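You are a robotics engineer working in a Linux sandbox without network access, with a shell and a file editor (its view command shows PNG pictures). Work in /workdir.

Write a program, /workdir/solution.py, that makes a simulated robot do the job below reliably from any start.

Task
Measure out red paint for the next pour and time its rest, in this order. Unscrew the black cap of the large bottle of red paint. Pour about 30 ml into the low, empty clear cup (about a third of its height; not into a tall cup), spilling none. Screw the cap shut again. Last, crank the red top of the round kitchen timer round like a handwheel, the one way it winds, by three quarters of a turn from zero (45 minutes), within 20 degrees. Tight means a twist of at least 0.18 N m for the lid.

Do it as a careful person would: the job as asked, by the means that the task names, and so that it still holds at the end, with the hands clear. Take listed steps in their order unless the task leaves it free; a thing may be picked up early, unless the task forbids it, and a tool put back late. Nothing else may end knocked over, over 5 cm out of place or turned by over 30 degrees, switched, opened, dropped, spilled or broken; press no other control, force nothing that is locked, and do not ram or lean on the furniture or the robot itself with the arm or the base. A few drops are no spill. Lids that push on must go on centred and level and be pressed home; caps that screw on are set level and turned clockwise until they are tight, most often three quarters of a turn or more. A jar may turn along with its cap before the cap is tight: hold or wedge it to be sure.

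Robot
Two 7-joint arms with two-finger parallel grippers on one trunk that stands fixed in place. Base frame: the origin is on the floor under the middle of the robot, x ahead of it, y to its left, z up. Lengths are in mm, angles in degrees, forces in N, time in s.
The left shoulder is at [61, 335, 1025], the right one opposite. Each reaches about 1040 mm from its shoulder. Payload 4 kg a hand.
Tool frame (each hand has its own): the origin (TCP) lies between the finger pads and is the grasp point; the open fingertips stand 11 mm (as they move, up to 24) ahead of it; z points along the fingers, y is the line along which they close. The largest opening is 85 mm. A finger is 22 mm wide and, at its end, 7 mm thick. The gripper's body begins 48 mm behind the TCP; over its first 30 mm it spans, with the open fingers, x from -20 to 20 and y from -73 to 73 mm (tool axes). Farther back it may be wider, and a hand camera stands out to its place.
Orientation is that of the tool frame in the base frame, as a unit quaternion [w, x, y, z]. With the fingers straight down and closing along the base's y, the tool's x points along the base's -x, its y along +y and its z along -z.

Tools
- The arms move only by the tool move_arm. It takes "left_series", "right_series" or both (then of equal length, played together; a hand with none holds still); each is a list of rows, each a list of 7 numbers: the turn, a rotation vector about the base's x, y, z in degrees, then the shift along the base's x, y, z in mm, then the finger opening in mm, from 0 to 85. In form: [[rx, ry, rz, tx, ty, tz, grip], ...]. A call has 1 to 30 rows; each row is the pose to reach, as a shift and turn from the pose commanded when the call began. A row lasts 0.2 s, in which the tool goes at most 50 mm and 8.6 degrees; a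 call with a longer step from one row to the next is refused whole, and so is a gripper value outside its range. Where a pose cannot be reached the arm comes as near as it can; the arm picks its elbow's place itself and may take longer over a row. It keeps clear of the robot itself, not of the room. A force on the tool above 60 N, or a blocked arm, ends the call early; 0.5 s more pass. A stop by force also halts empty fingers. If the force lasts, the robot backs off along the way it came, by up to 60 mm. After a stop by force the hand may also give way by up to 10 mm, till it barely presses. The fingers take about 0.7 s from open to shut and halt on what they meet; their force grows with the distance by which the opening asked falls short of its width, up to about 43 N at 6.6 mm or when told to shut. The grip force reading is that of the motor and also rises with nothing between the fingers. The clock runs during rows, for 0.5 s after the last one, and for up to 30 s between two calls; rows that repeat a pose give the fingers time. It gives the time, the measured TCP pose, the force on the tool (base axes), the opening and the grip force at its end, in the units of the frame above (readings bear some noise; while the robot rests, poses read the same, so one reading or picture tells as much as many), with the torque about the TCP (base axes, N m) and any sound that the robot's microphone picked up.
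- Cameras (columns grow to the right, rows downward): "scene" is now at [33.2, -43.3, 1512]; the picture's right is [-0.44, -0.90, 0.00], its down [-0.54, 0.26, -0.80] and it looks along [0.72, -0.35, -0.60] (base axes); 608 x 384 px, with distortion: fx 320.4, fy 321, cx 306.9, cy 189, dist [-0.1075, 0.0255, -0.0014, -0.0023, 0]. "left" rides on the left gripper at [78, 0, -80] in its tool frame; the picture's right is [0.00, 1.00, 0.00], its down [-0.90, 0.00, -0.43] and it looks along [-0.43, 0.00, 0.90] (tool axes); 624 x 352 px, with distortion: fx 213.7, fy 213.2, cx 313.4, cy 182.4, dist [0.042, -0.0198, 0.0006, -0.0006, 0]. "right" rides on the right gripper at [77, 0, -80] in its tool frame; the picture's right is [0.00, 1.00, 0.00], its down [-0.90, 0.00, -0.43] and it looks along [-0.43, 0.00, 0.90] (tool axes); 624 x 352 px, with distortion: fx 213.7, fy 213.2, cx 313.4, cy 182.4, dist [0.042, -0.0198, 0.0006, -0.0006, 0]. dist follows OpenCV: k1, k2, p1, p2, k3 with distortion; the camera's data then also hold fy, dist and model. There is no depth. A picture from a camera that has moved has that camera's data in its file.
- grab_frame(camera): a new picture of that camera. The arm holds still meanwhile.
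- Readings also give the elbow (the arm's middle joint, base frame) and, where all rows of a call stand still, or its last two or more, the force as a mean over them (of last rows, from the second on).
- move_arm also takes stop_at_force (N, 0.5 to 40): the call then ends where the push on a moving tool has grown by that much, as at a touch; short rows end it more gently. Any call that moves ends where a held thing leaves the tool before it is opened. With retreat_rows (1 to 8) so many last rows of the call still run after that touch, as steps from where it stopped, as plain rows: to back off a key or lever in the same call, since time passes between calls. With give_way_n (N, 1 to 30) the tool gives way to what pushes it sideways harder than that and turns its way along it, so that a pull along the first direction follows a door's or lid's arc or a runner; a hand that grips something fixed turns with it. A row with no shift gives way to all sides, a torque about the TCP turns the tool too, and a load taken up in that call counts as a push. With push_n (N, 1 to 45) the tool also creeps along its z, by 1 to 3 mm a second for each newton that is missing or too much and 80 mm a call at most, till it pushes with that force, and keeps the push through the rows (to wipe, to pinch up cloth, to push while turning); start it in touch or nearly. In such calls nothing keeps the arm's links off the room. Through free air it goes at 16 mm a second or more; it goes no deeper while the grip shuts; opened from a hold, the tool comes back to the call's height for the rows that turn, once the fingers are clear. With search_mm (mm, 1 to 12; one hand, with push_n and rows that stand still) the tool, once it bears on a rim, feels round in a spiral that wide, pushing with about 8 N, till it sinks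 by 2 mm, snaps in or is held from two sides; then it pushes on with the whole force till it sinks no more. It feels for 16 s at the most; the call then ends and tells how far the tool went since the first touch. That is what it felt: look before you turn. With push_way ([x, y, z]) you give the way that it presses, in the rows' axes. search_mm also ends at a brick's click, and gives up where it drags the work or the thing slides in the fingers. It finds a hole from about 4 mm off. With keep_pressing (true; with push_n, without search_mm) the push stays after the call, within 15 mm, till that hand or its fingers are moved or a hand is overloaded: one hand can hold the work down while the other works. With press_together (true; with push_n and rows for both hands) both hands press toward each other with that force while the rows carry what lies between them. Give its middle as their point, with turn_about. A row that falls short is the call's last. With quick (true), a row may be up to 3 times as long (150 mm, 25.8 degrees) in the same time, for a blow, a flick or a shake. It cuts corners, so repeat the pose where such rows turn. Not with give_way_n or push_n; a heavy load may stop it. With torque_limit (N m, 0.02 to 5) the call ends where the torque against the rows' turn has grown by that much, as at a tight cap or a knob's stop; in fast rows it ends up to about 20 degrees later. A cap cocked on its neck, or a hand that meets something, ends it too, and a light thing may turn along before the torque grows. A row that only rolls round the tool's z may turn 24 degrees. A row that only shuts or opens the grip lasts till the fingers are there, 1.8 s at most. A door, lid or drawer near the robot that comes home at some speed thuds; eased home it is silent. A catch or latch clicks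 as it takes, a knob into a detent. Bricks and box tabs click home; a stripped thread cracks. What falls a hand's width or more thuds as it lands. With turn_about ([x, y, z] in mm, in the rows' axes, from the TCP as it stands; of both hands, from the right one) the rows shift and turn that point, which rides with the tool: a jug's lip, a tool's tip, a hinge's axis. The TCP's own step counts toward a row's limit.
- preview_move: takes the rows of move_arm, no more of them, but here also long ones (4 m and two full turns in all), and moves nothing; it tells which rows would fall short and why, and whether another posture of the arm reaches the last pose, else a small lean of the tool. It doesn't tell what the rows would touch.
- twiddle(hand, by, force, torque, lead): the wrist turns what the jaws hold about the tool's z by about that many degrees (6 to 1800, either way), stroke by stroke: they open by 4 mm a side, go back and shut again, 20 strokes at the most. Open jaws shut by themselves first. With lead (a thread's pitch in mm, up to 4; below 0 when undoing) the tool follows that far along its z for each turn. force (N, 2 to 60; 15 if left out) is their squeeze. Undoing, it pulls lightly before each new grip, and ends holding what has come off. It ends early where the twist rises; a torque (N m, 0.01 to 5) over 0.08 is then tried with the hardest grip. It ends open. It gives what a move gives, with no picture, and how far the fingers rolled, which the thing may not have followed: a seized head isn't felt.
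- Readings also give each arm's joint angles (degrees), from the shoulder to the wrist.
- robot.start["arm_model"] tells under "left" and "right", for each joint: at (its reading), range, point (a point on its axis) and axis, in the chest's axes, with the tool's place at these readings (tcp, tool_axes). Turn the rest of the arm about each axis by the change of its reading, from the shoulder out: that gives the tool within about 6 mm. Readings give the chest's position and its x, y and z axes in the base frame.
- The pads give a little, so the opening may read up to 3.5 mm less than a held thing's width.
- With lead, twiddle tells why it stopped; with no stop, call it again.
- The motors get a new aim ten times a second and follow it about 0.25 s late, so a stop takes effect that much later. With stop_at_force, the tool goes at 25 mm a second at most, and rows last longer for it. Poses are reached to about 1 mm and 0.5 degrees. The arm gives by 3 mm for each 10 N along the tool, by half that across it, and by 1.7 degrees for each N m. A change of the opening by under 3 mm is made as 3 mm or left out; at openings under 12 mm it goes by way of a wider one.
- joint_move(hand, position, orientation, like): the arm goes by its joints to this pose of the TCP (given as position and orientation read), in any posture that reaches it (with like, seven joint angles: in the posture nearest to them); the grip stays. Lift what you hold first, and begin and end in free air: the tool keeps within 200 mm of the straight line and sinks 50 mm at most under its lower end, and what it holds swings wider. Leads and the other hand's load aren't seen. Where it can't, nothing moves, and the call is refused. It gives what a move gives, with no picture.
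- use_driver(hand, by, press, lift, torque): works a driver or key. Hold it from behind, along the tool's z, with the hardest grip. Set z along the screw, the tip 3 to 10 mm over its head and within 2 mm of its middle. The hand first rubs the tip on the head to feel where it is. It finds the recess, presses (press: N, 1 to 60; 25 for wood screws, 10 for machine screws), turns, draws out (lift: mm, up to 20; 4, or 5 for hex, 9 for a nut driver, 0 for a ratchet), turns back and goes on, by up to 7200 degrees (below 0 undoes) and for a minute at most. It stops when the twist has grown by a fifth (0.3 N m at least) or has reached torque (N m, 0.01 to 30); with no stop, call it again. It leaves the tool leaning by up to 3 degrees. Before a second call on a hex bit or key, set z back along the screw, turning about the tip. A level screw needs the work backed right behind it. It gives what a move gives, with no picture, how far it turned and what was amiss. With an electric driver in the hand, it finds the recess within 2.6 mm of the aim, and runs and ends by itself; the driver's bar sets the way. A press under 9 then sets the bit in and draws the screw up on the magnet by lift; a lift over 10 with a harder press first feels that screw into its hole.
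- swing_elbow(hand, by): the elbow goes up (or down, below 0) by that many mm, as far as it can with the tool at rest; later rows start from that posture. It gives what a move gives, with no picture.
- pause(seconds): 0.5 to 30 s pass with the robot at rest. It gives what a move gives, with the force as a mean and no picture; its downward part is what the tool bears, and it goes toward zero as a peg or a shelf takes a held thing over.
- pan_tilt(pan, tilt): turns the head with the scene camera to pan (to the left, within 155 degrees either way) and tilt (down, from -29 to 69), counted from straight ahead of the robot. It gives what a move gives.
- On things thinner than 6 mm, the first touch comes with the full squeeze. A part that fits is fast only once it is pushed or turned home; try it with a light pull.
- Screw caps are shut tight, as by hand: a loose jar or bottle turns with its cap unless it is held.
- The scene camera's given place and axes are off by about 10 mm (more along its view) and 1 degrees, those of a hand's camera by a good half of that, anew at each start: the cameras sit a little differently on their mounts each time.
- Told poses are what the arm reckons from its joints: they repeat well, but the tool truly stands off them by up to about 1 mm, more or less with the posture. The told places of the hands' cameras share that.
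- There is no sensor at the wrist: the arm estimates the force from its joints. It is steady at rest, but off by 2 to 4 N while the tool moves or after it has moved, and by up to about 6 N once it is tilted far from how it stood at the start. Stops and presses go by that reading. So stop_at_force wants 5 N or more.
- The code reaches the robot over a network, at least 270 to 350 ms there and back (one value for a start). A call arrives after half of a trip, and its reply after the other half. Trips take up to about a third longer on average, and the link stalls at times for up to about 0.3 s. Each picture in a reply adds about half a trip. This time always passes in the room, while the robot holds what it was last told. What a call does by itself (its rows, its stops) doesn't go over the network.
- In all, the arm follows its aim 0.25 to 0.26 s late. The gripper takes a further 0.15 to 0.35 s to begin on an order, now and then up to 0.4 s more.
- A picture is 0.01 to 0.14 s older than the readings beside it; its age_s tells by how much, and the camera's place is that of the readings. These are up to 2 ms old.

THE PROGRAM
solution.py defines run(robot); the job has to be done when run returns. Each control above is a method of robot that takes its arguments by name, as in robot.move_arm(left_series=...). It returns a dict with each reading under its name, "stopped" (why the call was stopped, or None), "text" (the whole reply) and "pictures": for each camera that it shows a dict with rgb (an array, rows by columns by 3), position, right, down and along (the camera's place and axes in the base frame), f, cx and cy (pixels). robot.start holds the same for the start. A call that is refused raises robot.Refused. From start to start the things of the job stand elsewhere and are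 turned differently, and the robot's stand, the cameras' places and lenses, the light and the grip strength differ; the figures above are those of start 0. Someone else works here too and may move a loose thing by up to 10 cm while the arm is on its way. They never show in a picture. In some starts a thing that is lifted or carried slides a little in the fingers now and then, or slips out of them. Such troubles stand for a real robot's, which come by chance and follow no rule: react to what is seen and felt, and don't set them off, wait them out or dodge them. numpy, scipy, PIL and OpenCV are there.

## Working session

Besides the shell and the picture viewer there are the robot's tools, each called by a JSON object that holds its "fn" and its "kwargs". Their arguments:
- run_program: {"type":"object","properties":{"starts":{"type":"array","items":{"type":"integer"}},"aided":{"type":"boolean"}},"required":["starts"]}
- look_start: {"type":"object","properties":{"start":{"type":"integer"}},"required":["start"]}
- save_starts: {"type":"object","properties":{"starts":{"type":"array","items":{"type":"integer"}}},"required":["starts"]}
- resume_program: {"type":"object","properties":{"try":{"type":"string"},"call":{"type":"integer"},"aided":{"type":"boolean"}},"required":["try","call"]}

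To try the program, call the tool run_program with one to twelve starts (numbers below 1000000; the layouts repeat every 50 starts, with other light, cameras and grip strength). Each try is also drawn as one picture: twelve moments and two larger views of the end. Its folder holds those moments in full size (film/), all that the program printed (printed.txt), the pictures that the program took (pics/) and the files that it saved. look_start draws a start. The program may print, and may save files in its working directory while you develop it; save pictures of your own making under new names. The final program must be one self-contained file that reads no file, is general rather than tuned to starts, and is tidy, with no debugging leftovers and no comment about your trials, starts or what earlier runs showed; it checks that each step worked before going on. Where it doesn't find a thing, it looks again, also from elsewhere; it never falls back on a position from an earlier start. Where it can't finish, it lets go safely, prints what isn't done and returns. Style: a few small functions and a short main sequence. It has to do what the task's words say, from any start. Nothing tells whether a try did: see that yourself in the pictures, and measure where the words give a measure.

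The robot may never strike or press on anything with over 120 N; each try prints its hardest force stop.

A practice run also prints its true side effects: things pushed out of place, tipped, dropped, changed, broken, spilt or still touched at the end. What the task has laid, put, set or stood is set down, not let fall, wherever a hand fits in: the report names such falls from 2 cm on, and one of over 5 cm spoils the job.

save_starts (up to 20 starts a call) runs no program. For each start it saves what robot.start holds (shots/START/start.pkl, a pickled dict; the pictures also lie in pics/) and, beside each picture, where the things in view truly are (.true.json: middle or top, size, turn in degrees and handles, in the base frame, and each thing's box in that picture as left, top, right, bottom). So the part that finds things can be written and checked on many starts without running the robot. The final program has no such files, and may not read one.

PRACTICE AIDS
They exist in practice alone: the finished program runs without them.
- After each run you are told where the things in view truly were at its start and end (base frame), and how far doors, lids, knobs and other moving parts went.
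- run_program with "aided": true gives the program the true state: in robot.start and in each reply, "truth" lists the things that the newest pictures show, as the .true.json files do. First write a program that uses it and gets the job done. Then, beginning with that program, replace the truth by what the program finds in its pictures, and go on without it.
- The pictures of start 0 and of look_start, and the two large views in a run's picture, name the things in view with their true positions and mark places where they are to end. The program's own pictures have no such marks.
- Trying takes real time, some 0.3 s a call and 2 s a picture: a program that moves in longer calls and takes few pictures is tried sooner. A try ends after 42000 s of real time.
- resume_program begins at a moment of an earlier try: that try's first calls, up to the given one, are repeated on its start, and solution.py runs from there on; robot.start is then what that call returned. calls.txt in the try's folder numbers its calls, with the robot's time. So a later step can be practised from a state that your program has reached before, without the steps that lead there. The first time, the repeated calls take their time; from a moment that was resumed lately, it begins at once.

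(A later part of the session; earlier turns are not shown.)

{"fn": "run_program", "kwargs": {"starts": [5,20,21,22,23,24,25,26,27,28,29,3], "aided": true}}

```text
start 5: the program ran to its end; ended at 480 s after 218 calls; force stops 0; side effects: none; picture: runs/026_start5/film.png
truly, at the start (base frame, mm): large paint bottle middle [904.0, 416.0, 854.0], turned -49.0 degrees; clean paint cup middle [918.0, -35.0, 802.0], turned 51.0 degrees; dial middle [802.0, -258.0, 828.0], turned to 0.0 degrees (shut 0.0, open 355.0)
truly, at the end (base frame, mm): large paint bottle middle [904.0, 416.0, 854.0], turned -48.0 degrees; clean paint cup middle [918.0, -35.0, 802.0], turned 51.0 degrees; dial middle [803.0, -259.0, 828.0], turned to 269.1 degrees (shut 0.0, open 355.0); kitchen timer middle [803.0, -259.0, 797.0], turned -98.0 degrees; lid middle [904.0, 416.0, 921.0], turned 34.0 degrees
truly, parts that move: dial turns from 0 (shut) to 355 (open) degrees: 0 at the start, 0 to 270.9 on the way, 269.1 at the end
The cup holds about 34 ml.

start 20: the program ran to its end; ended at 451 s after 213 calls; force stops 0; side effects: none; picture: runs/026_start20/film.png
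truly, at the start (base frame, mm): large paint bottle middle [857.0, 133.0, 854.0], turned 146.0 degrees; clean paint cup middle [817.0, 23.0, 802.0], turned -143.0 degrees; dial middle [680.0, -417.0, 828.0], turned to 0.0 degrees (shut 0.0, open 355.0)
truly, at the end (base frame, mm): large paint bottle middle [855.0, 132.0, 854.0], turned 141.0 degrees; clean paint cup middle [817.0, 23.0, 802.0], turned -143.0 degrees; dial middle [680.0, -417.0, 828.0], turned to 271.9 degrees (shut 0.0, open 355.0); kitchen timer middle [680.0, -417.0, 797.0], turned 132.0 degrees
truly, parts that move: dial turns from 0 (shut) to 355 (open) degrees: 0 at the start, 0 to 274 on the way, 271.9 at the end
The cup holds about 30 ml.

start 21: the program ran to its end; ended at 497 s after 231 calls; force stops 0; side effects: none; picture: runs/026_start21/film.png
truly, at the start (base frame, mm): large paint bottle middle [806.0, -79.0, 854.0], turned -144.0 degrees; clean paint cup middle [904.0, 114.0, 802.0], turned 96.0 degrees; dial middle [879.0, -320.0, 828.0], turned to 0.0 degrees (shut 0.0, open 355.0); lid middle [806.0, -79.0, 921.0], turned -144.0 degrees
truly, at the end (base frame, mm): large paint bottle middle [807.0, -79.0, 854.0], turned -146.0 degrees; clean paint cup middle [904.0, 114.0, 802.0], turned 96.0 degrees; dial middle [884.0, -323.0, 828.0], turned to 266.6 degrees (shut 0.0, open 355.0); kitchen timer middle [884.0, -323.0, 797.0], turned -113.0 degrees
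truly, parts that move: dial turns from 0 (shut) to 355 (open) degrees: 0 at the start, 0 to 268.7 on the way, 266.6 at the end
The cup holds about 28 ml.

start 22: the program ran to its end; ended at 479 s after 215 calls; force stops 0; side effects: none; picture: runs/026_start22/film.png
truly, at the start (base frame, mm): large paint bottle middle [713.0, 481.0, 854.0], turned -50.0 degrees; clean paint cup middle [653.0, 77.0, 802.0], turned 56.0 degrees; dial middle [884.0, -164.0, 828.0], turned to 0.0 degrees (shut 0.0, open 355.0)
truly, at the end (base frame, mm): large paint bottle middle [713.0, 480.0, 854.0], turned -13.0 degrees; clean paint cup middle [653.0, 77.0, 802.0], turned 56.0 degrees; dial middle [887.0, -165.0, 828.0], turned to 266.7 degrees (shut 0.0, open 355.0); lid middle [713.0, 480.0, 921.0], turned 78.0 degrees; lid middle [911.0, 462.0, 850.0], turned -70.0 degrees; lid middle [913.0, 527.0, 850.0], turned -110.0 degrees; small paint bottle middle [911.0, 462.0, 820.0], turned -70.0 degrees
truly, parts that move: dial turns from 0 (shut) to 355 (open) degrees: 0 at the start, 0 to 268.6 on the way, 266.7 at the end
The cup holds about 32 ml.

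start 23: the program ran to its end; ended at 488 s after 224 calls; force stops 0; side effects: none; picture: runs/026_start23/film.png
truly, at the start (base frame, mm): large paint bottle middle [711.0, -19.0, 854.0], turned 101.0 degrees; clean paint cup middle [916.0, -9.0, 802.0], turned -16.0 degrees; dial middle [778.0, -370.0, 828.0], turned to 0.0 degrees (shut 0.0, open 355.0); lid middle [711.0, -19.0, 921.0], turned 101.0 degrees; kitchen timer middle [778.0, -370.0, 797.0], turned -162.0 degrees
truly, at the end (base frame, mm): large paint bottle middle [712.0, -18.0, 854.0], turned 105.0 degrees; clean paint cup middle [916.0, -9.0, 802.0], turned -16.0 degrees; dial middle [780.0, -370.0, 828.0], turned to 267.6 degrees (shut 0.0, open 355.0); kitchen timer middle [780.0, -370.0, 797.0], turned -163.0 degrees
truly, parts that move: dial turns from 0 (shut) to 355 (open) degrees: 0 at the start, 0 to 269.5 on the way, 267.6 at the end
The cup holds about 28 ml.

start 24: the program ran to its end; ended at 477 s after 205 calls; force stops 0; side effects: none; picture: runs/026_start24/film.png
truly, at the start (base frame, mm): large paint bottle middle [853.0, -10.0, 854.0], turned 102.0 degrees; clean paint cup middle [740.0, 150.0, 802.0], turned 98.0 degrees; dial middle [697.0, -354.0, 828.0], turned to 0.0 degrees (shut 0.0, open 355.0)
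truly, at the end (base frame, mm): large paint bottle middle [853.0, -11.0, 854.0], turned 111.0 degrees; clean paint cup middle [740.0, 150.0, 802.0], turned 98.0 degrees; dial middle [698.0, -352.0, 828.0], turned to 271.5 degrees (shut 0.0, open 355.0); kitchen timer middle [698.0, -352.0, 797.0], turned 143.0 degrees
truly, parts that move: dial turns from 0 (shut) to 355 (open) degrees: 0 at the start, 0 to 273.6 on the way, 271.5 at the end
The cup holds about 33 ml.

start 25: the program ran to its end; ended at 500 s after 228 calls; force stops 0; side effects: none; picture: runs/026_start25/film.png
truly, at the start (base frame, mm): large paint bottle middle [878.0, 180.0, 854.0], turned -139.0 degrees; clean paint cup middle [882.0, -265.0, 802.0], turned -44.0 degrees; dial middle [694.0, -228.0, 828.0], turned to 0.0 degrees (shut 0.0, open 355.0); kitchen timer middle [694.0, -228.0, 797.0], turned -103.0 degrees
truly, at the end (base frame, mm): large paint bottle middle [878.0, 181.0, 854.0], turned -136.0 degrees; clean paint cup middle [882.0, -265.0, 802.0], turned -44.0 degrees; dial middle [695.0, -228.0, 828.0], turned to 271.3 degrees (shut 0.0, open 355.0); kitchen timer middle [695.0, -228.0, 797.0], turned -104.0 degrees; lid middle [878.0, 181.0, 921.0], turned -73.0 degrees
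truly, parts that move: dial turns from 0 (shut) to 355 (open) degrees: 0 at the start, 0 to 274 on the way, 271.3 at the end
The cup holds about 27 ml.

start 26: the program ran to its end; ended at 1662 s after 570 calls; force stops 0; side effects: none; picture: runs/026_start26/film.png
truly, at the start (base frame, mm): large paint bottle middle [633.0, -23.0, 854.0], turned 80.0 degrees; clean paint cup middle [832.0, 92.0, 802.0], turned 17.0 degrees; dial middle [699.0, -269.0, 828.0], turned to 0.0 degrees (shut 0.0, open 355.0); lid middle [633.0, -23.0, 921.0], turned 80.0 degrees; kitchen timer middle [699.0, -269.0, 797.0], turned 2.0 degrees
truly, at the end (base frame, mm): large paint bottle middle [670.0, -180.0, 854.0], turned 94.0 degrees; clean paint cup middle [832.0, 92.0, 802.0], turned 17.0 degrees; dial middle [699.0, -269.0, 828.0], turned to 0.0 degrees (shut 0.0, open 355.0); lid middle [670.0, -180.0, 921.0], turned -173.0 degrees; kitchen timer middle [699.0, -269.0, 797.0], turned 2.0 degrees
truly, parts that move: dial turns from 0 (shut) to 355 (open) degrees: 0 at the start, 0 to 0 on the way, 0 at the end
The cup holds about 27 ml.
Trying to screw the cap shut: the cap is not tight.
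Trying to screw the cap shut: the cap is not tight.
Trying to screw the cap shut: the cap is not tight.
Trying to screw the cap shut: the cap is not tight.
Trying to screw the cap shut: the cap is not tight.
Trying to screw the cap shut: the cap is not tight.
Trying to screw the cap shut: the cap is not tight.
Trying to screw the cap shut: the cap is not tight.
Trying to screw the cap shut: the cap is not tight.
Trying to screw the cap shut: the cap is not tight.
Not done: screw the cap shut, put the bottle back, wind the timer

start 27: the program ran to its end; ended at 471 s after 215 calls; force stops 0; side effects: none; picture: runs/026_start27/film.png
truly, at the start (base frame, mm): large paint bottle middle [783.0, 90.0, 854.0], turned -69.0 degrees; clean paint cup middle [798.0, -22.0, 802.0], turned 62.0 degrees; dial middle [749.0, -437.0, 828.0], turned to 0.0 degrees (shut 0.0, open 355.0); lid middle [783.0, 90.0, 921.0], turned -69.0 degrees
truly, at the end (base frame, mm): large paint bottle middle [783.0, 90.0, 854.0], turned -64.0 degrees; clean paint cup middle [798.0, -22.0, 802.0], turned 62.0 degrees; dial middle [751.0, -438.0, 828.0], turned to 271.6 degrees (shut 0.0, open 355.0); kitchen timer middle [751.0, -438.0, 797.0], turned 158.0 degrees; lid middle [783.0, 90.0, 921.0], turned -11.0 degrees
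truly, parts that move: dial turns from 0 (shut) to 355 (open) degrees: 0 at the start, 0 to 273.5 on the way, 271.6 at the end
The cup holds about 31 ml.

start 28: the program crashed; ended at 482 s after 200 calls; force stops 0; side effects: stock crimson is still touched; picture: runs/026_start28/film.png
truly, at the start (base frame, mm): large paint bottle middle [756.0, 263.0, 854.0], turned 33.0 degrees; clean paint cup middle [673.0, -19.0, 802.0], turned -167.0 degrees; dial middle [720.0, -463.0, 828.0], turned to 0.0 degrees (shut 0.0, open 355.0); lid middle [756.0, 263.0, 921.0], turned 33.0 degrees
truly, at the end (base frame, mm): large paint bottle middle [688.0, -242.0, 854.0], turned 14.0 degrees; clean paint cup middle [673.0, -19.0, 802.0], turned -167.0 degrees; dial middle [724.0, -463.0, 828.0], turned to 0.0 degrees (shut 0.0, open 355.0); lid middle [696.0, -241.0, 939.0], turned 107.0 degrees; kitchen timer middle [724.0, -463.0, 797.0], turned -75.0 degrees; paint cup middle [998.0, -374.0, 802.0], turned -93.0 degrees; silicone spatula middle [1016.0, -338.0, 834.0], turned 62.0 degrees; silicone spatula middle [1087.0, -287.0, 836.0], turned 93.0 degrees; paint cup middle [1088.0, -331.0, 802.0], turned -93.0 degrees
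truly, parts that move: dial turns from 0 (shut) to 355 (open) degrees: 0 at the start, 0 to 0 on the way, 0 at the end
Trying to unscrew the cap: the right hand lost what it held.
The cup holds about 32 ml.
Trying to screw the cap shut: the cap is not tight.
Traceback (most recent call last):
  File "solution.py", line 1012, in run
    _run(_Rec(robot))
    ~~~~^^^^^^^^^^^^^
  File "solution.py", line 973, in run
    steps[0][1](bench, *arms)
    ~~~~~~~~~~~^^^^^^^^^^^^^^
  File "solution.py", line 833, in close_bottle
    seat = fetch_cap(bench, turner, bottle)
  File "solution.py", line 815, in fetch_cap
    pitch = plan_cap_grip(bench, turner, bench.places["cap"])[1]
                                         ~~~~~~~~~~~~^^^^^^^
KeyError: 'cap'

start 29: the program ran to its end; ended at 475 s after 222 calls; force stops 0; side effects: none; picture: runs/026_start29/film.png
truly, at the start (base frame, mm): large paint bottle middle [864.0, 176.0, 854.0], turned 165.0 degrees; clean paint cup middle [799.0, -37.0, 802.0], turned 20.0 degrees; dial middle [706.0, -442.0, 828.0], turned to 0.0 degrees (shut 0.0, open 355.0)
truly, at the end (base frame, mm): large paint bottle middle [865.0, 176.0, 854.0], turned 154.0 degrees; clean paint cup middle [799.0, -37.0, 802.0], turned 20.0 degrees; dial middle [706.0, -445.0, 828.0], turned to 269.2 degrees (shut 0.0, open 355.0); kitchen timer middle [706.0, -445.0, 797.0], turned 84.0 degrees; lid middle [865.0, 176.0, 921.0], turned -146.0 degrees
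truly, parts that move: dial turns from 0 (shut) to 355 (open) degrees: 0 at the start, 0 to 271.1 on the way, 269.2 at the end
The cup holds about 31 ml.

start 3: the program ran to its end; ended at 470 s after 216 calls; force stops 0; side effects: none; picture: runs/026_start3/film.png
truly, at the start (base frame, mm): large paint bottle middle [833.0, -159.0, 854.0], turned 3.0 degrees; clean paint cup middle [747.0, -153.0, 802.0], turned 98.0 degrees; dial middle [780.0, -439.0, 828.0], turned to 0.0 degrees (shut 0.0, open 355.0); lid middle [833.0, -159.0, 921.0], turned 3.0 degrees
truly, at the end (base frame, mm): large paint bottle middle [863.0, -141.0, 854.0], turned 13.0 degrees; clean paint cup middle [747.0, -153.0, 802.0], turned 98.0 degrees; dial middle [782.0, -440.0, 828.0], turned to 273.7 degrees (shut 0.0, open 355.0); kitchen timer middle [782.0, -440.0, 797.0], turned -13.0 degrees
truly, parts that move: dial turns from 0 (shut) to 355 (open) degrees: 0 at the start, 0 to 275.6 on the way, 273.7 at the end
The cup holds about 29 ml.
```

```bash
cd /workdir && ls && ls runs | tail -30 && cat dev/build.sh && wc -l dev/p*.py
```

```text
dev
pics
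runs
shots
solution.py
start0
tab.py
024_start10
024_start14
024_start18
024_start20
024_start22
024_start25
025_start10
025_start11
025_start13
025_start14
025_start15
025_start16
025_start17
025_start18
025_start19
025_start20
025_start5
025_start8
026_start20
026_start21
026_start22
026_start23
026_start24
026_start25
026_start26
026_start27
026_start28
026_start29
026_start3
026_start5
#!/bin/bash
# build.sh dev | final
cd /workdir
if [ "$1" = final ]; then cat dev/p[0-9].py | grep -v '# DEBUG' > solution.py; else cat dev/p[0-9].py dev/rec.py > solution.py; fi
python3 -m py_compile solution.py; rm -rf __pycache__; wc -l solution.py
  132 dev/p0.py
  178 dev/p1.py
  114 dev/p2.py
  193 dev/p3.py
  108 dev/p4.py
  254 dev/p5.py
  979 total
```

```bash
cd /workdir && cat dev/p0.py dev/p1.py
```

```text
"""Measure out red paint, cap the bottle again and set the kitchen timer.

One hand holds the bottle from the side and pours; the other turns the cap and watches the level in the cup.
Poses are 4 x 4 matrices in the base frame, lengths are in mm and angles in degrees.
"""
import cv2
import numpy as np
from scipy.ndimage import gaussian_filter1d, map_coordinates, median_filter
from scipy.optimize import least_squares
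from scipy.spatial.transform import Rotation

PAINT_ML = 30.0
TIMER_TURN = 270.0
CAP_TORQUE = 0.35

UP = np.array([0.0, 0.0, 1.0])
TABLE = 780.0
CELL = 2.5
GRID = np.stack(np.mgrid[540:1060:CELL, -700:700:CELL, TABLE:TABLE + 1], -1)[:, :, 0]
FREE_DEPTH = 300
ALOFT = TABLE + 240
WRIST, SAG = 310, 0.7
SURE, SEEN = 0.72, 0.55
# Where a hand's camera overlooks the table: x, y to its own side, heading inward, pitch. It parks at the second.
LOOKOUTS = [(520, 130, 20, 42), (520, 420, 0, 42)], [(660, 420, 30, 35), (660, 0, 35, 35)]
GRIP_HEIGHT, GRIP_PITCH, STANDOFF = 72, 7, 75
CARRY_HEIGHT, POUR_HEIGHT = 120, 98
FIRST_ROLL, LAST_ROLL = 64, 115
BOTTLE_WIDTH, CAP_WIDTH = 49, 36
DIAL_HEIGHT, DIAL_GAP, DIAL_PUSH = 62, 32, 35
FINGER_CORNER = np.array([-11, 0, 21.3])

# Round things as (radius, height over their foot).
FOOT = [(23.0, 0), (25.0, 4), (25.0, 30)]
SHOULDER = [(25.0, 92.3), (25.0, 112), (24.8, 114), (24.1, 116), (22.8, 118), (21.3, 120)]
NECK = [(14.95, 126), (14.95, 148)]
CAP = [(17.9, 130.4), (18.17, 131.5), (18.17, 149), (17.7, 150.6), (16.9, 151.2)]
CAP_SHUT, CAP_LOOSE = CAP[0][1], 134.0
DOME = [(30.5, 50.2), (29.9, 54.3), (27.6, 58.2)]
CUP_RIM = (35.9, 43.6)
CUP_INSIDE = [(24.3, 1.3), (34.2, 44)]
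BULK = {"bottle": (26, 152), "cup": (37, 45), "timer": (32, 62), "cap": (19, 21)}
# How far a fit may shift and turn a thing that stands on the table, and one between the pads.
STANDING, GRIPPED = [5, 5, 0.01, 0.01, 0.01, 0.01], [4, 1, 4, 1, 2, 0.01]

# Outline of an open finger as its camera sees it: x, y, z in the tool frame, outward direction in the picture.
FINGER = np.array([
    (10.01, -43.28, 9.03, -90), (4.45, -42.49, 11.13, -11), (-5.22, -42.52, 11.14, -11),
    (-10.96, -42.60, 2.67, 25), (-10.99, -42.60, -11.71, 25), (-10.99, -42.59, -17.75, 25),
    (-11.04, -42.60, -23.14, 25), (10.85, -49.08, 3.16, -135), (6.79, -55.97, -3.99, -142),
    (6.77, -55.99, -13.44, -142), (6.71, -56.03, -21.38, -142), (11.91, -54.11, -29.54, -123),
    (11.74, -56.15, -32.83, -123), (6.96, -62.92, -31.51, -104), (7.00, -66.30, -32.79, -104),
    (12.06, -68.81, -34.30, -90), (11.94, -71.63, -35.78, -121), (11.91, -73.44, -38.09, -121),
    (11.90, -73.55, -42.26, -135), (11.99, -73.13, -44.92, -135), (12.15, -72.65, -47.44, -135),
    (12.06, -72.47, -49.62, -135), (10.54, -13.53, -48.36, -90), (10.08, -8.74, -48.11, -90),
])
# Balls (x, y, z, radius) that cover hand, wrist and camera; the last three cover a held bottle.
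HAND = np.array([
    (0, 44, 3, 14), (0, -44, 3, 14), (0, 56, -30, 19), (0, -56, -30, 19), (0, 48, -62, 23), (0, -48, -62, 23),
    (0, 0, -70, 25), (0, 0, -115, 39), (0, 0, -170, 46), (0, 0, -240, 48), (0, 0, -310, 55), (85, 0, -95, 23),
    (60, 28, -155, 20), (60, -28, -155, 20), (-55, 0, 7, 30), (-15, 0, 2, 26), (25, 0, -3, 26),
])


class Trouble(Exception):
    """A step did not work."""


# ---------------------------------------------------------------- geometry

def place(shift=(0, 0, 0), turn=(0, 0, 0)):
    pose = np.eye(4)
    pose[:3, :3] = Rotation.from_rotvec(turn, degrees=True).as_matrix()
    pose[:3, 3] = shift
    return pose


def aim(point, heading, pitch):
    """Tool pose with the fingers along the heading, pitched down, and the camera on top."""
    return place(point, heading * UP) @ place(turn=(0, 90 + pitch, 0)) @ place(turn=180 * UP)


def apply(pose, points):
    return np.asarray(points) @ pose[:3, :3].T + pose[:3, 3]


def raised(pose, height):
    return place(height * UP) @ pose


def at_height(pose, height):
    return raised(pose, TABLE + height - pose[2, 3])


def under(point):
    return np.array([point[0], point[1], TABLE])


def backed(pose, distance):
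    return pose @ place(-distance * UP)


def change(start, end):
    """Shift and turn from one pose to another, in the base's axes."""
    return end[:3, 3] - start[:3, 3], Rotation.from_matrix(end[:3, :3] @ start[:3, :3].T).as_rotvec(degrees=True)


def between(start, end, step, turn_step):
    """Poses along the straight way to the end, at most a step apart."""
    shift, turn = change(start, end)
    count = int(max(np.linalg.norm(shift) / step, np.linalg.norm(turn) / turn_step)) + 1
    origin = start[:3, 3]
    return [place(origin + t * shift, t * turn) @ place(-origin) @ start for t in np.linspace(0, 1, count + 1)[1:]]


def bearing(vector):
    return np.degrees(np.arctan2(vector[1], vector[0]))


def apart(a, b):
    return np.hypot(a[..., 0] - b[..., 0], a[..., 1] - b[..., 1])


def ring(radius, height, angles=range(0, 360, 5)):
    a = np.radians(angles)
    return np.c_[radius * np.cos(a), radius * np.sin(a), np.full(len(a), height)]


def solid(profile):
    return np.vstack([ring(*point) for point in profile])


# ---------------------------------------------------------------- pictures

class View:
    """A picture with the true pose of its camera."""

    def __init__(self, picture, mount_error):
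        told = place(picture["position"])
        told[:3, :3] = np.column_stack([picture["right"], picture["down"], picture["along"]])
        self.picture, self.pose = picture, told @ mount_error
        self.eye = self.pose[:3, 3]
        r, g, b = cv2.split(cv2.GaussianBlur(picture["rgb"].astype(np.float32), (0, 0), 0.6))
        self.grey = (r + g + b) / 3
        self.darkness = -self.grey
        self.redness = r - 2 * g
        self.red = np.clip(((r - np.maximum(g, b)) / (r + 15) - 0.3) / 0.2, 0, 1)
        self.black = np.clip((0.62 - self.grey / np.percentile(self.grey, 70)) / 0.15, 0, 1 - self.red)
        self.vivid = np.clip((np.ptp([r, g, b], 0) / (np.max([r, g, b], 0) + 15) - 0.35) / 0.15, 0, 1)

    def project(self, points):
        p = self.picture
        x, y, z = np.moveaxis(apply(np.linalg.inv(self.pose), points), -1, 0)
        z = np.maximum(z, np.hypot(x, y) / 1.9)
        x, y = x / z, y / z
        k1, k2, p1, p2, k3 = p["dist"]
        r = x * x + y * y
        gain = 1 + r * (k1 + r * (k2 + r * k3)) + 2 * (p1 * y + p2 * x)
        return np.stack([p["f"] * (x * gain + p2 * r) + p["cx"], p["fy"] * (y * gain + p1 * r) + p["cy"]], -1)

    def at(self, image, points):
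        """The image's values where the points show; NaN outside the picture."""
        return sample(image, self.project(points), np.nan)


def sample(image, pixels, outside=0.0):
    return map_coordinates(image, [pixels[..., 1], pixels[..., 0]], order=1, cval=outside)


def find_edges(image, pixels, normals, reach, least, order=1):
    """The strongest fall (order 1) or bright line (order 2) along each normal, and whether there is one."""
    line = pixels[:, None] + np.arange(-reach - 2, reach + 2.01, 0.125)[:, None] * normals[:, None]
    along = (normals[:, ::-1] * [1, -1])[:, None]
    profile = np.mean([sample(image, line + k * along, np.nan) for k in (-1, 0, 1)], 0)
    strength = -gaussian_filter1d(profile, 5 * order, order=order, truncate=6)[:, 16:-16] * 8 ** order
    best = strength.argmax(1)
    found = (strength.max(1) > least) & (best > 0) & (best < strength.shape[1] - 1)
    return line[np.arange(len(line)), best + 16], found


def fit_outlines(outlines, guess, spread, reaches):
    """Fit the values of a model to the picture's edges; gives them and the share of the outlines that agrees.

    For given values, outlines lists: their pixels as a function of the values, their normals, the image in which
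    they show, and how they show there.
    """
    values = guess = np.array(guess, float)
    for reach in reaches:
        matches = [(pixels_at, normals, *find_edges(image, pixels_at(values), normals, reach, *kind))
                   for pixels_at, normals, image, kind in outlines(values)]

        def misses(v):
            return np.concatenate([((at(v) - edges) * normals).sum(1)[found] for at, normals, edges, found in matches])

        values = least_squares(lambda v: np.r_[misses(v) / (0.15 * reach), (v - guess) / spread], values,
                               loss="soft_l1", x_scale=spread, max_nfev=12).x
    return values, (abs(misses(values)) < 1).sum() / (sum(len(match[1]) for match in matches) + 1)


# Convex parts: their points, where (y, z) their outline shows, in which image, and how (least strength, order).
PARTS = {
    "foot": (solid(FOOT), lambda y, z: z < 25, "redness", (6, 1)),
    "shoulder": (solid(SHOULDER), lambda y, z: z < 119, "redness", (6, 1)),
    "neck": (solid(NECK), lambda y, z: abs(z - 138) < 9, "redness", (6, 1)),
    "cap": (solid(CAP), lambda y, z: abs(z - 141) < 7.5, "darkness", (6, 1)),
    "loose cap": (solid(CAP) - CAP_SHUT * UP, lambda y, z: z > -1, "darkness", (6, 1)),
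    "dome": (solid(DOME), lambda y, z: z > 0, "redness", (6, 1)),
    "rim": (ring(*CUP_RIM), lambda y, z: z > 0, "grey", (0.5, 2)),
}


def fit_parts(view, names, pose, spread, reaches=(8, 5, 3, 2)):
    """Refine the pose of a thing from the outlines of its parts."""
    def pixels(values, points):
        return view.project(apply(pose @ place(values[:3], values[3:]), points))

    def outline(values, cloud, shows, image, kind):
        flat = pixels(values, cloud)
        hull = cv2.convexHull(flat.astype(np.float32), returnPoints=False)[:, 0]
        loop = np.c_[cloud, flat][np.r_[hull, hull[0]]]
        length = np.r_[0, np.cumsum(apart(loop[1:, 3:], loop[:-1, 3:]))]
        even = np.stack([np.interp(np.arange(120) * length[-1] / 120, length, c) for c in loop.T], 1)
        tangent = np.roll(even[:, 3:], -1, 0) - np.roll(even[:, 3:], 1, 0)
        normals = tangent[:, ::-1] * [1, -1] / (np.linalg.norm(tangent, axis=1)[:, None] + 1e-9)
        keep = shows(even[:, 1], even[:, 2])
        return lambda v: pixels(v, even[keep, :3]), normals[keep], getattr(view, image), kind

    values, share = fit_outlines(lambda v: [outline(v, *PARTS[name]) for name in names], np.zeros(6), spread, reaches)
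    return pose @ place(values[:3], values[3:]), share


def mount_error(picture, tool):
    """How the camera truly sits against its told pose, from the outline of the open fingers."""
    view = View(picture, np.eye(4))
    points = apply(np.linalg.inv(view.pose) @ tool, np.r_[FINGER[:, :3], FINGER[:, :3] * [1, -1, 1]])
    normals = ring(1, 0, np.r_[FINGER[:, 3], 180 - FINGER[:, 3]])[:, :2]
    view.pose = np.eye(4)
    shifts = np.mgrid[-18:19:1.5, -18:19:1.5, -24:25:2].reshape(3, -1).T
    pixels = view.project(points - shifts[:, None])
    light = np.log(cv2.GaussianBlur(view.grey, (0, 0), 1.5) + 10)
    contrast = sample(light, pixels + 2.5 * normals, np.nan) - sample(light, pixels - 2.5 * normals, np.nan)
    shift = shifts[np.nansum(np.clip(contrast, -0.4, 0.4), 1).argmax()]

    def pixels_at(v):
        return view.project(apply(np.linalg.inv(place(v[:3], v[3:6])), points)) + v[6] * normals

    values, share = fit_outlines(lambda _: [(pixels_at, normals, view.darkness, (5, 1))], [*shift, 0, 0, 0, 0],
                                 [5, 5, 5, 0.5, 0.5, 0.5, 0.2], (5, 3, 2))
    return place(values[:3], values[3:6]), share


def facing(view, image, spots, probes):
    """Mean of the image at probes (toward the camera, sideways, up) round each spot."""
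    toward = (view.eye - spots) * [1, 1, 0] / (apart(view.eye, spots)[..., None] + 1e-6)
    side = np.cross(UP, toward)
    return np.mean([view.at(image, spots + a * toward + b * side + c * UP) for a, b, c in probes], 0)


def bottle_score(view, spots):
    foot = facing(view, view.red, spots, np.r_[ring(25, 7, (-45, 0, 45)), ring(25, 20, (-45, 0, 45))])
    shoulder = facing(view, view.red, spots, np.r_[ring(25, 98, (-45, 0, 45)), ring(23, 116, (-55, 0, 55))])
    beside = facing(view, view.red, spots, np.r_[ring(34, 0, (-90, -40, 0, 40, 90)), ring(33, 105, (-90, 90))])
    return np.minimum(foot, shoulder) - beside


def timer_score(view, spots):
    top = facing(view, view.red, spots, np.r_[ring(24, 56, range(0, 360, 45)), [(0, 0, 60)]])
    return top - 1.5 * facing(view, view.red, spots, ring(38, 54, range(0, 360, 30)))


def cup_score(view, spots):
    """High where a thin bright ring stands at the height of the low cup's rim over a clear wall."""
    light = np.log(view.grey + 10)
    inner, rim, outer = (np.array([view.at(light, spots + p) for p in ring(r, CUP_RIM[1], range(0, 360, 15))])
                         for r in CUP_RIM[0] + np.array([-5, 0, 5]))
    line = np.clip((rim - (inner + outer) / 2) / 0.03, -1, 1) - np.clip(abs(inner - outer) / 0.3 - 0.5, 0, 1)
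    far_wall = np.r_[ring(30, CUP_RIM[1], range(120, 241, 15)), ring(20, CUP_RIM[1], range(150, 211, 30))]
    return line.mean(0) - np.minimum(5 * facing(view, view.vivid, spots, far_wall), 0.5)


def cap_score(view, spots):
    wall = facing(view, view.black, spots, np.vstack([ring(18, z, range(-60, 61, 20)) for z in (7, 14)]))
    top = facing(view, view.black, spots, ring(12, 21, range(0, 360, 60)))
    beside = facing(view, view.black, spots, np.r_[ring(28, 0, range(-90, 91, 30)), ring(28, 21, range(90, 271, 30))])
    return 0.8 * wall + 0.2 * top - 1.5 * beside


SCORES = {"bottle": bottle_score, "timer": timer_score, "cup": cup_score, "cap": cap_score}


def search(name, views, spots):
    """The spot at which the views show the thing best, and how well."""
    scores = np.clip(np.nan_to_num([SCORES[name](view, spots) for view in views]), 0, 1)
    best = (scores ** 3).sum(0).argmax()
    return spots[best], scores[:, best].max()


def table_edge(views):
    """Slope and offset of the table's front edge, x = slope * y + offset."""
    y = np.arange(-450, 451, 15.0)
    slope, offset = (a.ravel() for a in np.mgrid[-0.25:0.25:0.005, 500:780:2.0])
    lines = np.stack(np.broadcast_arrays(slope[:, None] * y + offset[:, None], y, TABLE), -1)
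    score = 0
    for view in views:
        near, far = view.project(lines - [4, 0, 0]), view.project(lines + [4, 0, 0])
        for channel in cv2.split(np.log(view.picture["rgb"].astype(np.float32) + 10))[::2]:
            score += np.nansum(np.minimum(abs(sample(channel, far, np.nan) - sample(channel, near, np.nan)), 0.2), 1)
    return slope[score.argmax()], offset[score.argmax()]
```

```bash
cd /workdir && cat dev/p2.py dev/p3.py
```

```text
# ---------------------------------------------------------------- arms

class Arm:
    """One arm with its gripper and camera.

    pose is the pose last commanded, width that of the thing held (0 for none), load a held bottle's pose in the tool.
    """

    def __init__(self, robot, name):
        self.robot, self.name = robot, name
        self.side = 1 if name == "left" else -1
        self.shoulder = np.array([61.0, 335.0 * self.side, 1025.0])
        self.reading, self.opening, self.mount = robot.start, 85, np.eye(4)
        self.pose, self.width, self.load = self.measured(), 0, None

    def read(self, key):
        return np.array(self.reading[f"{self.name}_{key}"])

    def measured(self):
        return place(self.read("position"), Rotation.from_quat(np.roll(self.read("orientation"), -1)).as_rotvec(degrees=True))

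    def move(self, *way, step=35, turn_step=7, **options):
        """Go through the poses in straight lines; gives why it stopped early, or None."""
        poses = [p for a, b in zip((self.pose, *way), way) for p in between(a, b, step, turn_step)]
        for first in range(0, len(poses), 30):
            part = poses[first:first + 30]
            rows = [np.r_[(*change(self.pose, p)[::-1], self.opening)].tolist() for p in part]
            self.reading = self.robot.move_arm(**{self.name + "_series": rows}, **options)
            self.pose = part[-1]
            shift, turn = np.linalg.norm(change(self.pose, self.measured()), axis=1)
            stopped = self.reading["stopped"] or ("it fell short" if shift > 8 or turn > 4 else None)
            if stopped or "push_n" in options:
                self.pose = self.measured()
            if self.read("finger_gap") < self.width - 5:
                self.width = 0
                raise Trouble(f"the {self.name} hand lost what it held")
            if stopped:
                return stopped
        return None

    def go(self, *way, **options):
        stopped = self.move(*way, **options)
        if stopped == "it fell short" and np.linalg.norm(change(self.pose, way[-1])[0]) < 30:
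            stopped = self.move(way[-1], **options)
        if stopped:
            raise Trouble(f"the {self.name} arm stopped: {stopped}")

    def open(self, opening):
        self.opening, self.width = opening, 0
        self.move(self.pose)

    def take(self, width):
        self.opening = 0
        self.move(self.pose)
        if abs(self.read("finger_gap") - width) > 3.5:
            raise Trouble(f"the {self.name} hand missed its grip")
        self.width = width

    def twiddle(self, **options):
        self.reading = self.robot.twiddle(hand=self.name, **options)
        self.pose, self.width = self.measured(), 0
        return self.reading["stopped"] or ""

    def look(self):
        return View(self.robot.grab_frame(camera=self.name)["pictures"][self.name], self.mount)

    def wrist(self, pose):
        return apply(pose, -WRIST * UP) - self.shoulder

    def strain(self, *poses):
        """0 where the arm is at ease in all the poses, 1 where it is all but stretched, folded or at the other arm."""
        spans = np.linalg.norm([self.wrist(pose) for pose in poses], axis=1)
        across = max(-self.side * pose[1, 3] for pose in poses)
        return max((spans.max() - 660) / 62, (400 - spans.min()) / 115, (across - 225) / 95, 0)

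    def within(self, pose, span=728):
        """The pose shifted level, if need be, till the wrist is no farther than the span from the shoulder."""
        wrist = self.wrist(pose)
        flat = np.sqrt(np.clip(wrist @ wrist, 330 ** 2, span ** 2) - wrist[2] ** 2)
        return place(wrist * [1, 1, 0] * (flat / np.hypot(*wrist[:2]) - 1)) @ pose

    def aloft(self, pose):
        """The pose lifted over all that stands on the table, and drawn into easy reach."""
        return self.within(raised(pose, max(ALOFT - pose[2, 3], 0)), 690)

    def travel(self, pose):
        """Go up, swing over into an untwisted posture with the elbow high, and come down to the pose."""
        up, twist = self.aloft(self.pose), self.side * self.read("joint angles")[6]
        self.go(up, *[up @ place(turn=-share * twist * UP) for share in (0.5, 1) if abs(twist) > 100])
        over = self.aloft(pose)
        like = [-self.side * bearing(self.wrist(over)), 45, 0, 90, 0, -120 * over[2, 2] - 70, 0]
        try:
            self.reading = self.robot.joint_move(
                hand=self.name, position=over[:3, 3].tolist(), like=np.array(like).tolist(),
                orientation=np.roll(Rotation.from_matrix(over[:3, :3]).as_quat(), 1).tolist())
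            self.pose = self.measured() if self.reading["stopped"] else over
        except self.robot.Refused:
            self.go(over)
        self.go(pose)

    def park(self):
        self.opening, rest = 85, aim((520, 420 * self.side, ALOFT), 0, 42)
        if not np.allclose(self.pose, rest):
            self.travel(rest)

    def withdraw(self):
        """Open the fingers, draw them back from whatever is between them, and park."""
        if self.pose[2, 3] < ALOFT - 10:
            self.open(min(float(self.read("finger_gap")) + 25, 85))
            clear = raised(self.pose, 28)
            self.move(clear, backed(clear, STANDOFF * (1 + clear[2, 2])), step=15)
        self.park()


# ---------------------------------------------------------------- planning

class Bench:
    """What is known: the table's front edge, where the things are, where the bottle was, and the timer's setting."""

    def __init__(self):
        self.edge, self.places, self.home = None, {}, None
        self.zero, self.wound = None, 0.0

    def depth(self, points):
        return points[..., 0] - np.polyval(self.edge, points[..., 1])

    def spots(self):
        """Where the things may stand: on the front part of the table."""
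        return GRID[abs(self.depth(GRID) - 190) < 190]

    def room(self, spots):
        """How far a bottle at each spot would stand from the other things and from the ends of the free table."""
        gaps = [apart(spots, spot) - BULK[name][0] for name, spot in self.places.items() if name != "bottle"]
        return np.min([*gaps, self.depth(spots) + 20, FREE_DEPTH + 20 - self.depth(spots)], 0) - BULK["bottle"][0]

    def crowding(self, poses, balls, but):
        """0 where the balls that ride with the tool keep well clear of the things, 1 where they all but touch."""
        centres = np.array([apply(pose, balls[:, :3]) for pose in poses])

        def gap(across, top):
            return (np.hypot(np.maximum(across, 0), np.maximum(centres[..., 2] - TABLE - top, 0)) - balls[:, 3]).min()

        gaps = [gap(apart(centres, spot) - BULK[name][0], BULK[name][1]) for name, spot in self.places.items() if name != but]
        return max(0, (25 - min(gaps)) / 20, (10 - gap(FREE_DEPTH - self.depth(centres), 60)) / 40)


def cheapest(options):
    """Of (loads, value) pairs, the value whose loads keep farthest under 1, with its cost."""
    return min(((np.sum(np.power(loads, 4)), value) for loads, value in options), key=lambda option: option[0])


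def side_grip(spot, heading):
    return aim(spot + GRIP_HEIGHT * UP, heading, GRIP_PITCH)


def headings(arm, spot):
    """Headings from which the arm may come to a spot, each with how awkward it is."""
    straight = bearing(spot - arm.shoulder)
    return [(straight + off, (abs(off) + 40) / 140) for off in range(-60, 61, 10) if abs(straight + off) < 95]


def plan_grip(bench, arm, spot):
    def option(heading, awkward):
        grip = side_grip(spot, heading)
        way = [backed(grip, d) for d in (0, STANDOFF / 2, STANDOFF)]
        return (awkward, arm.strain(*way), bench.crowding(way, HAND, "bottle")), grip

    return cheapest(option(*heading) for heading in headings(arm, spot))


def plan_stand(bench, arm, near):
    """The grip with which the bottle can be stood at a spot, or as near to it as there is room."""
    def option(spot):
        cost, grip = plan_grip(bench, arm, spot)
        return (cost ** 0.25, (apart(spot, near) / 60) ** 0.25, max(1.3 - bench.room(spot) / 20, 0)), grip

    return cheapest(option(under(near) + shift) for shift in [0, *np.vstack([ring(r, 0, range(0, 360, 30)) for r in (35, 70, 110)])])


def plan_route(bench, arm, goal):
    """The poses over which the bottle is lifted and taken round the other things to above the goal."""
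    start, end = at_height(arm.pose, CARRY_HEIGHT), at_height(goal, CARRY_HEIGHT)
    a, b = start[:3, 3], end[:3, 3]

    def option(spot):
        share = apart(a, spot) / (apart(a, spot) + apart(spot, b) + 1)
        via = aim(spot + CARRY_HEIGHT * UP, (1 - share) * bearing(start[:3, 2]) + share * bearing(end[:3, 2]), GRIP_PITCH)
        tight = np.maximum(1 - bench.room(np.r_[np.linspace(a, spot, 25), np.linspace(spot, b, 25)]) / 45, 0)
        return (arm.strain(via), (apart(a, spot) + apart(spot, b) - apart(a, b) + 100) / 500, *tight), via

    return start, cheapest(option(spot) for spot in GRID[::8, ::8].reshape(-1, 3) if bench.room(spot) > 30)[1], end


def cap_grip(arm, foot, pitch=90):
    """The grip on a cap whose rim is at foot, with the fingertips just short of that rim."""
    height = 1.5 + 10.5 * np.sin(np.radians(pitch)) + 11 * np.cos(np.radians(pitch))
    return backed(aim(foot + height * UP, bearing(foot - arm.shoulder), pitch), 12)


def plan_cap_grip(bench, arm, spot, pitches=(90, 75, 60, 45)):
    """The pitch, as steep as may be, at which the arm reaches a cap on the table."""
    def option(pitch):
        grip = cap_grip(arm, spot, pitch)
        return ((pitch < 90) * (250 - pitch) / 160, arm.strain(grip, raised(grip, 60)), bench.crowding([grip], HAND[:-3], "cap")), pitch

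    return cheapest(option(pitch) for pitch in pitches)


def hindrance(grip, spot):
    """0 where the hand on the bottle leaves ample room for an upright hand at the spot, 1 where it leaves none."""
    return max(115 - (apart(apply(grip, HAND[:, :3]), spot) - HAND[:, 3]).min(), 0) / 40


def front_spots(bench, arm, depths):
    return [np.array([np.polyval(bench.edge, y) + depth, y, TABLE]) for y in arm.side * np.arange(-60, 540, 20) for depth in depths]


def plan_cap_rest(bench, turner, grip):
    """A spot for the cap beside the bottle, which stands in the holder's grip."""
    def option(spot):
        return (plan_cap_grip(bench, turner, spot, [90])[0] ** 0.25, hindrance(grip, spot), 45 / (bench.depth(spot) + 20),
                apart(spot, grip[:3, 3]) / 350, *(100 / (apart(spot, bench.places[name]) + 1) for name in ("cup", "timer"))), spot

    return cheapest(option(spot) for spot in front_spots(bench, turner, (25, 35, 50, 70, 100, 130)))


def plan_work(bench, holder, turner):
    """The holder's grip at a free spot of the table over which the turner can stand upright."""
    def option(spot, trouble):
        strain = turner.strain(aim(spot + 180 * UP, 0, 90))
        cost, grip = plan_grip(bench, holder, spot) if strain < 1.35 else (999, side_grip(spot, 0))
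        in_the_way = hindrance(grip, bench.places["cap"]) if "cap" in bench.places else 0
        return (strain, (strain / 1.15) ** 5, cost ** 0.25, in_the_way, trouble, 44 / (bench.depth(spot) + 20),
                apart(spot, bench.places["cup"]) / 900), grip

    spots = front_spots(bench, turner, (20, 28, 38, 50, 70, 100))
    return cheapest([option(bench.places["bottle"], 0)] + [option(spot, 0.8) for spot in spots])


def poured(holder, grip, roll):
    """The pose at a roll of the wrist; as the bottle tips, it comes lower and nearer to the cup."""
    away = np.interp(roll, (30, 78), (1, 0))
    return raised(grip, away * (CARRY_HEIGHT - POUR_HEIGHT)) @ place((0, -20 * away * holder.side, 0), holder.side * roll * UP)


def over_cup(holder, grip, load, cup):
    """The grip, shifted so that the bottle's mouth is over the cup when the paint runs."""
    return place((cup - apply(poured(holder, grip, 88) @ load, 153 * UP)) * [1, 1, 0]) @ grip


def plan_pour(bench, holder):
    """The upright pose from which rolling the wrist brings the bottle's mouth over the cup."""
    cup = bench.places["cup"]

    def option(heading, awkward):
        grip = over_cup(holder, aim(cup + POUR_HEIGHT * UP, heading, GRIP_PITCH), np.linalg.inv(side_grip(0, 0)), cup)
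        way = [poured(holder, grip, roll) for roll in (0, 30, 60, 80, 100)]
        unsafe = np.clip(1.4 - bench.room(way[0][:3, 3]) / 30, 0, 1.1)
        return (awkward, holder.strain(grip), bench.crowding(way, HAND, "bottle"), unsafe), grip

    return cheapest(option(*heading) for heading in headings(holder, cup))


def plan_watch(bench, turner, grip):
    """A pose from which the turner's camera sees into the cup from under the bottle's mouth."""
    def option(off):
        pose = aim(bench.places["cup"], bearing(grip[:3, 2]) - turner.side * off, 30) @ place((12, 0, -222))
        return ((abs(off - 80) + 40) / 100, turner.strain(pose), bench.crowding([pose], HAND[:-3], "bottle")), pose

    return cheapest(option(off) for off in range(60, 131, 10))


def plan_roles(bench, arms):
    """The arms as holder and turner, whichever way round suits the places of the things."""
    def cost(holder, turner):
        plans = [plan_grip(bench, holder, bench.places["bottle"]), plan_work(bench, holder, turner), plan_pour(bench, holder)]
        plans.append(plan_watch(bench, turner, plans[-1][1]))
        if "cap" in bench.places:
            plans.append(plan_cap_grip(bench, turner, bench.places["cap"]))
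        return sum(plan[0] for plan in plans)

    return min((arms, arms[::-1]), key=lambda pair: cost(*pair))


def on_dial(timer, heading):
    """The pose in which the lower corners of the fingertips are just over the timer's top."""
    return aim(timer + DIAL_HEIGHT * UP, heading, 18) @ place(-FINGER_CORNER)


def before_dial(timer, heading):
    """The pose from which the camera reads the timer's scale."""
    return backed(aim(timer + 75 * UP, heading, 15), 80)


def plan_strokes(bench, arms):
    """The arm for the timer, the heading at which its strokes begin, and their length."""
    timer = bench.places["timer"]

    def option(arm, first, stroke, awkward):
        way = [on_dial(timer, first - turn) for turn in np.linspace(0, stroke, 5)]
        way += [before_dial(timer, first), before_dial(timer, first - stroke)]
        return (awkward, (110 - stroke) / 85, arm.strain(*way), bench.crowding(way, HAND[:-3], "timer")), (arm, first, stroke)

    return cheapest(option(arm, heading + stroke / 2, stroke, awkward)
                    for arm in arms for heading, awkward in headings(arm, timer) for stroke in (70, 46, 30))
```

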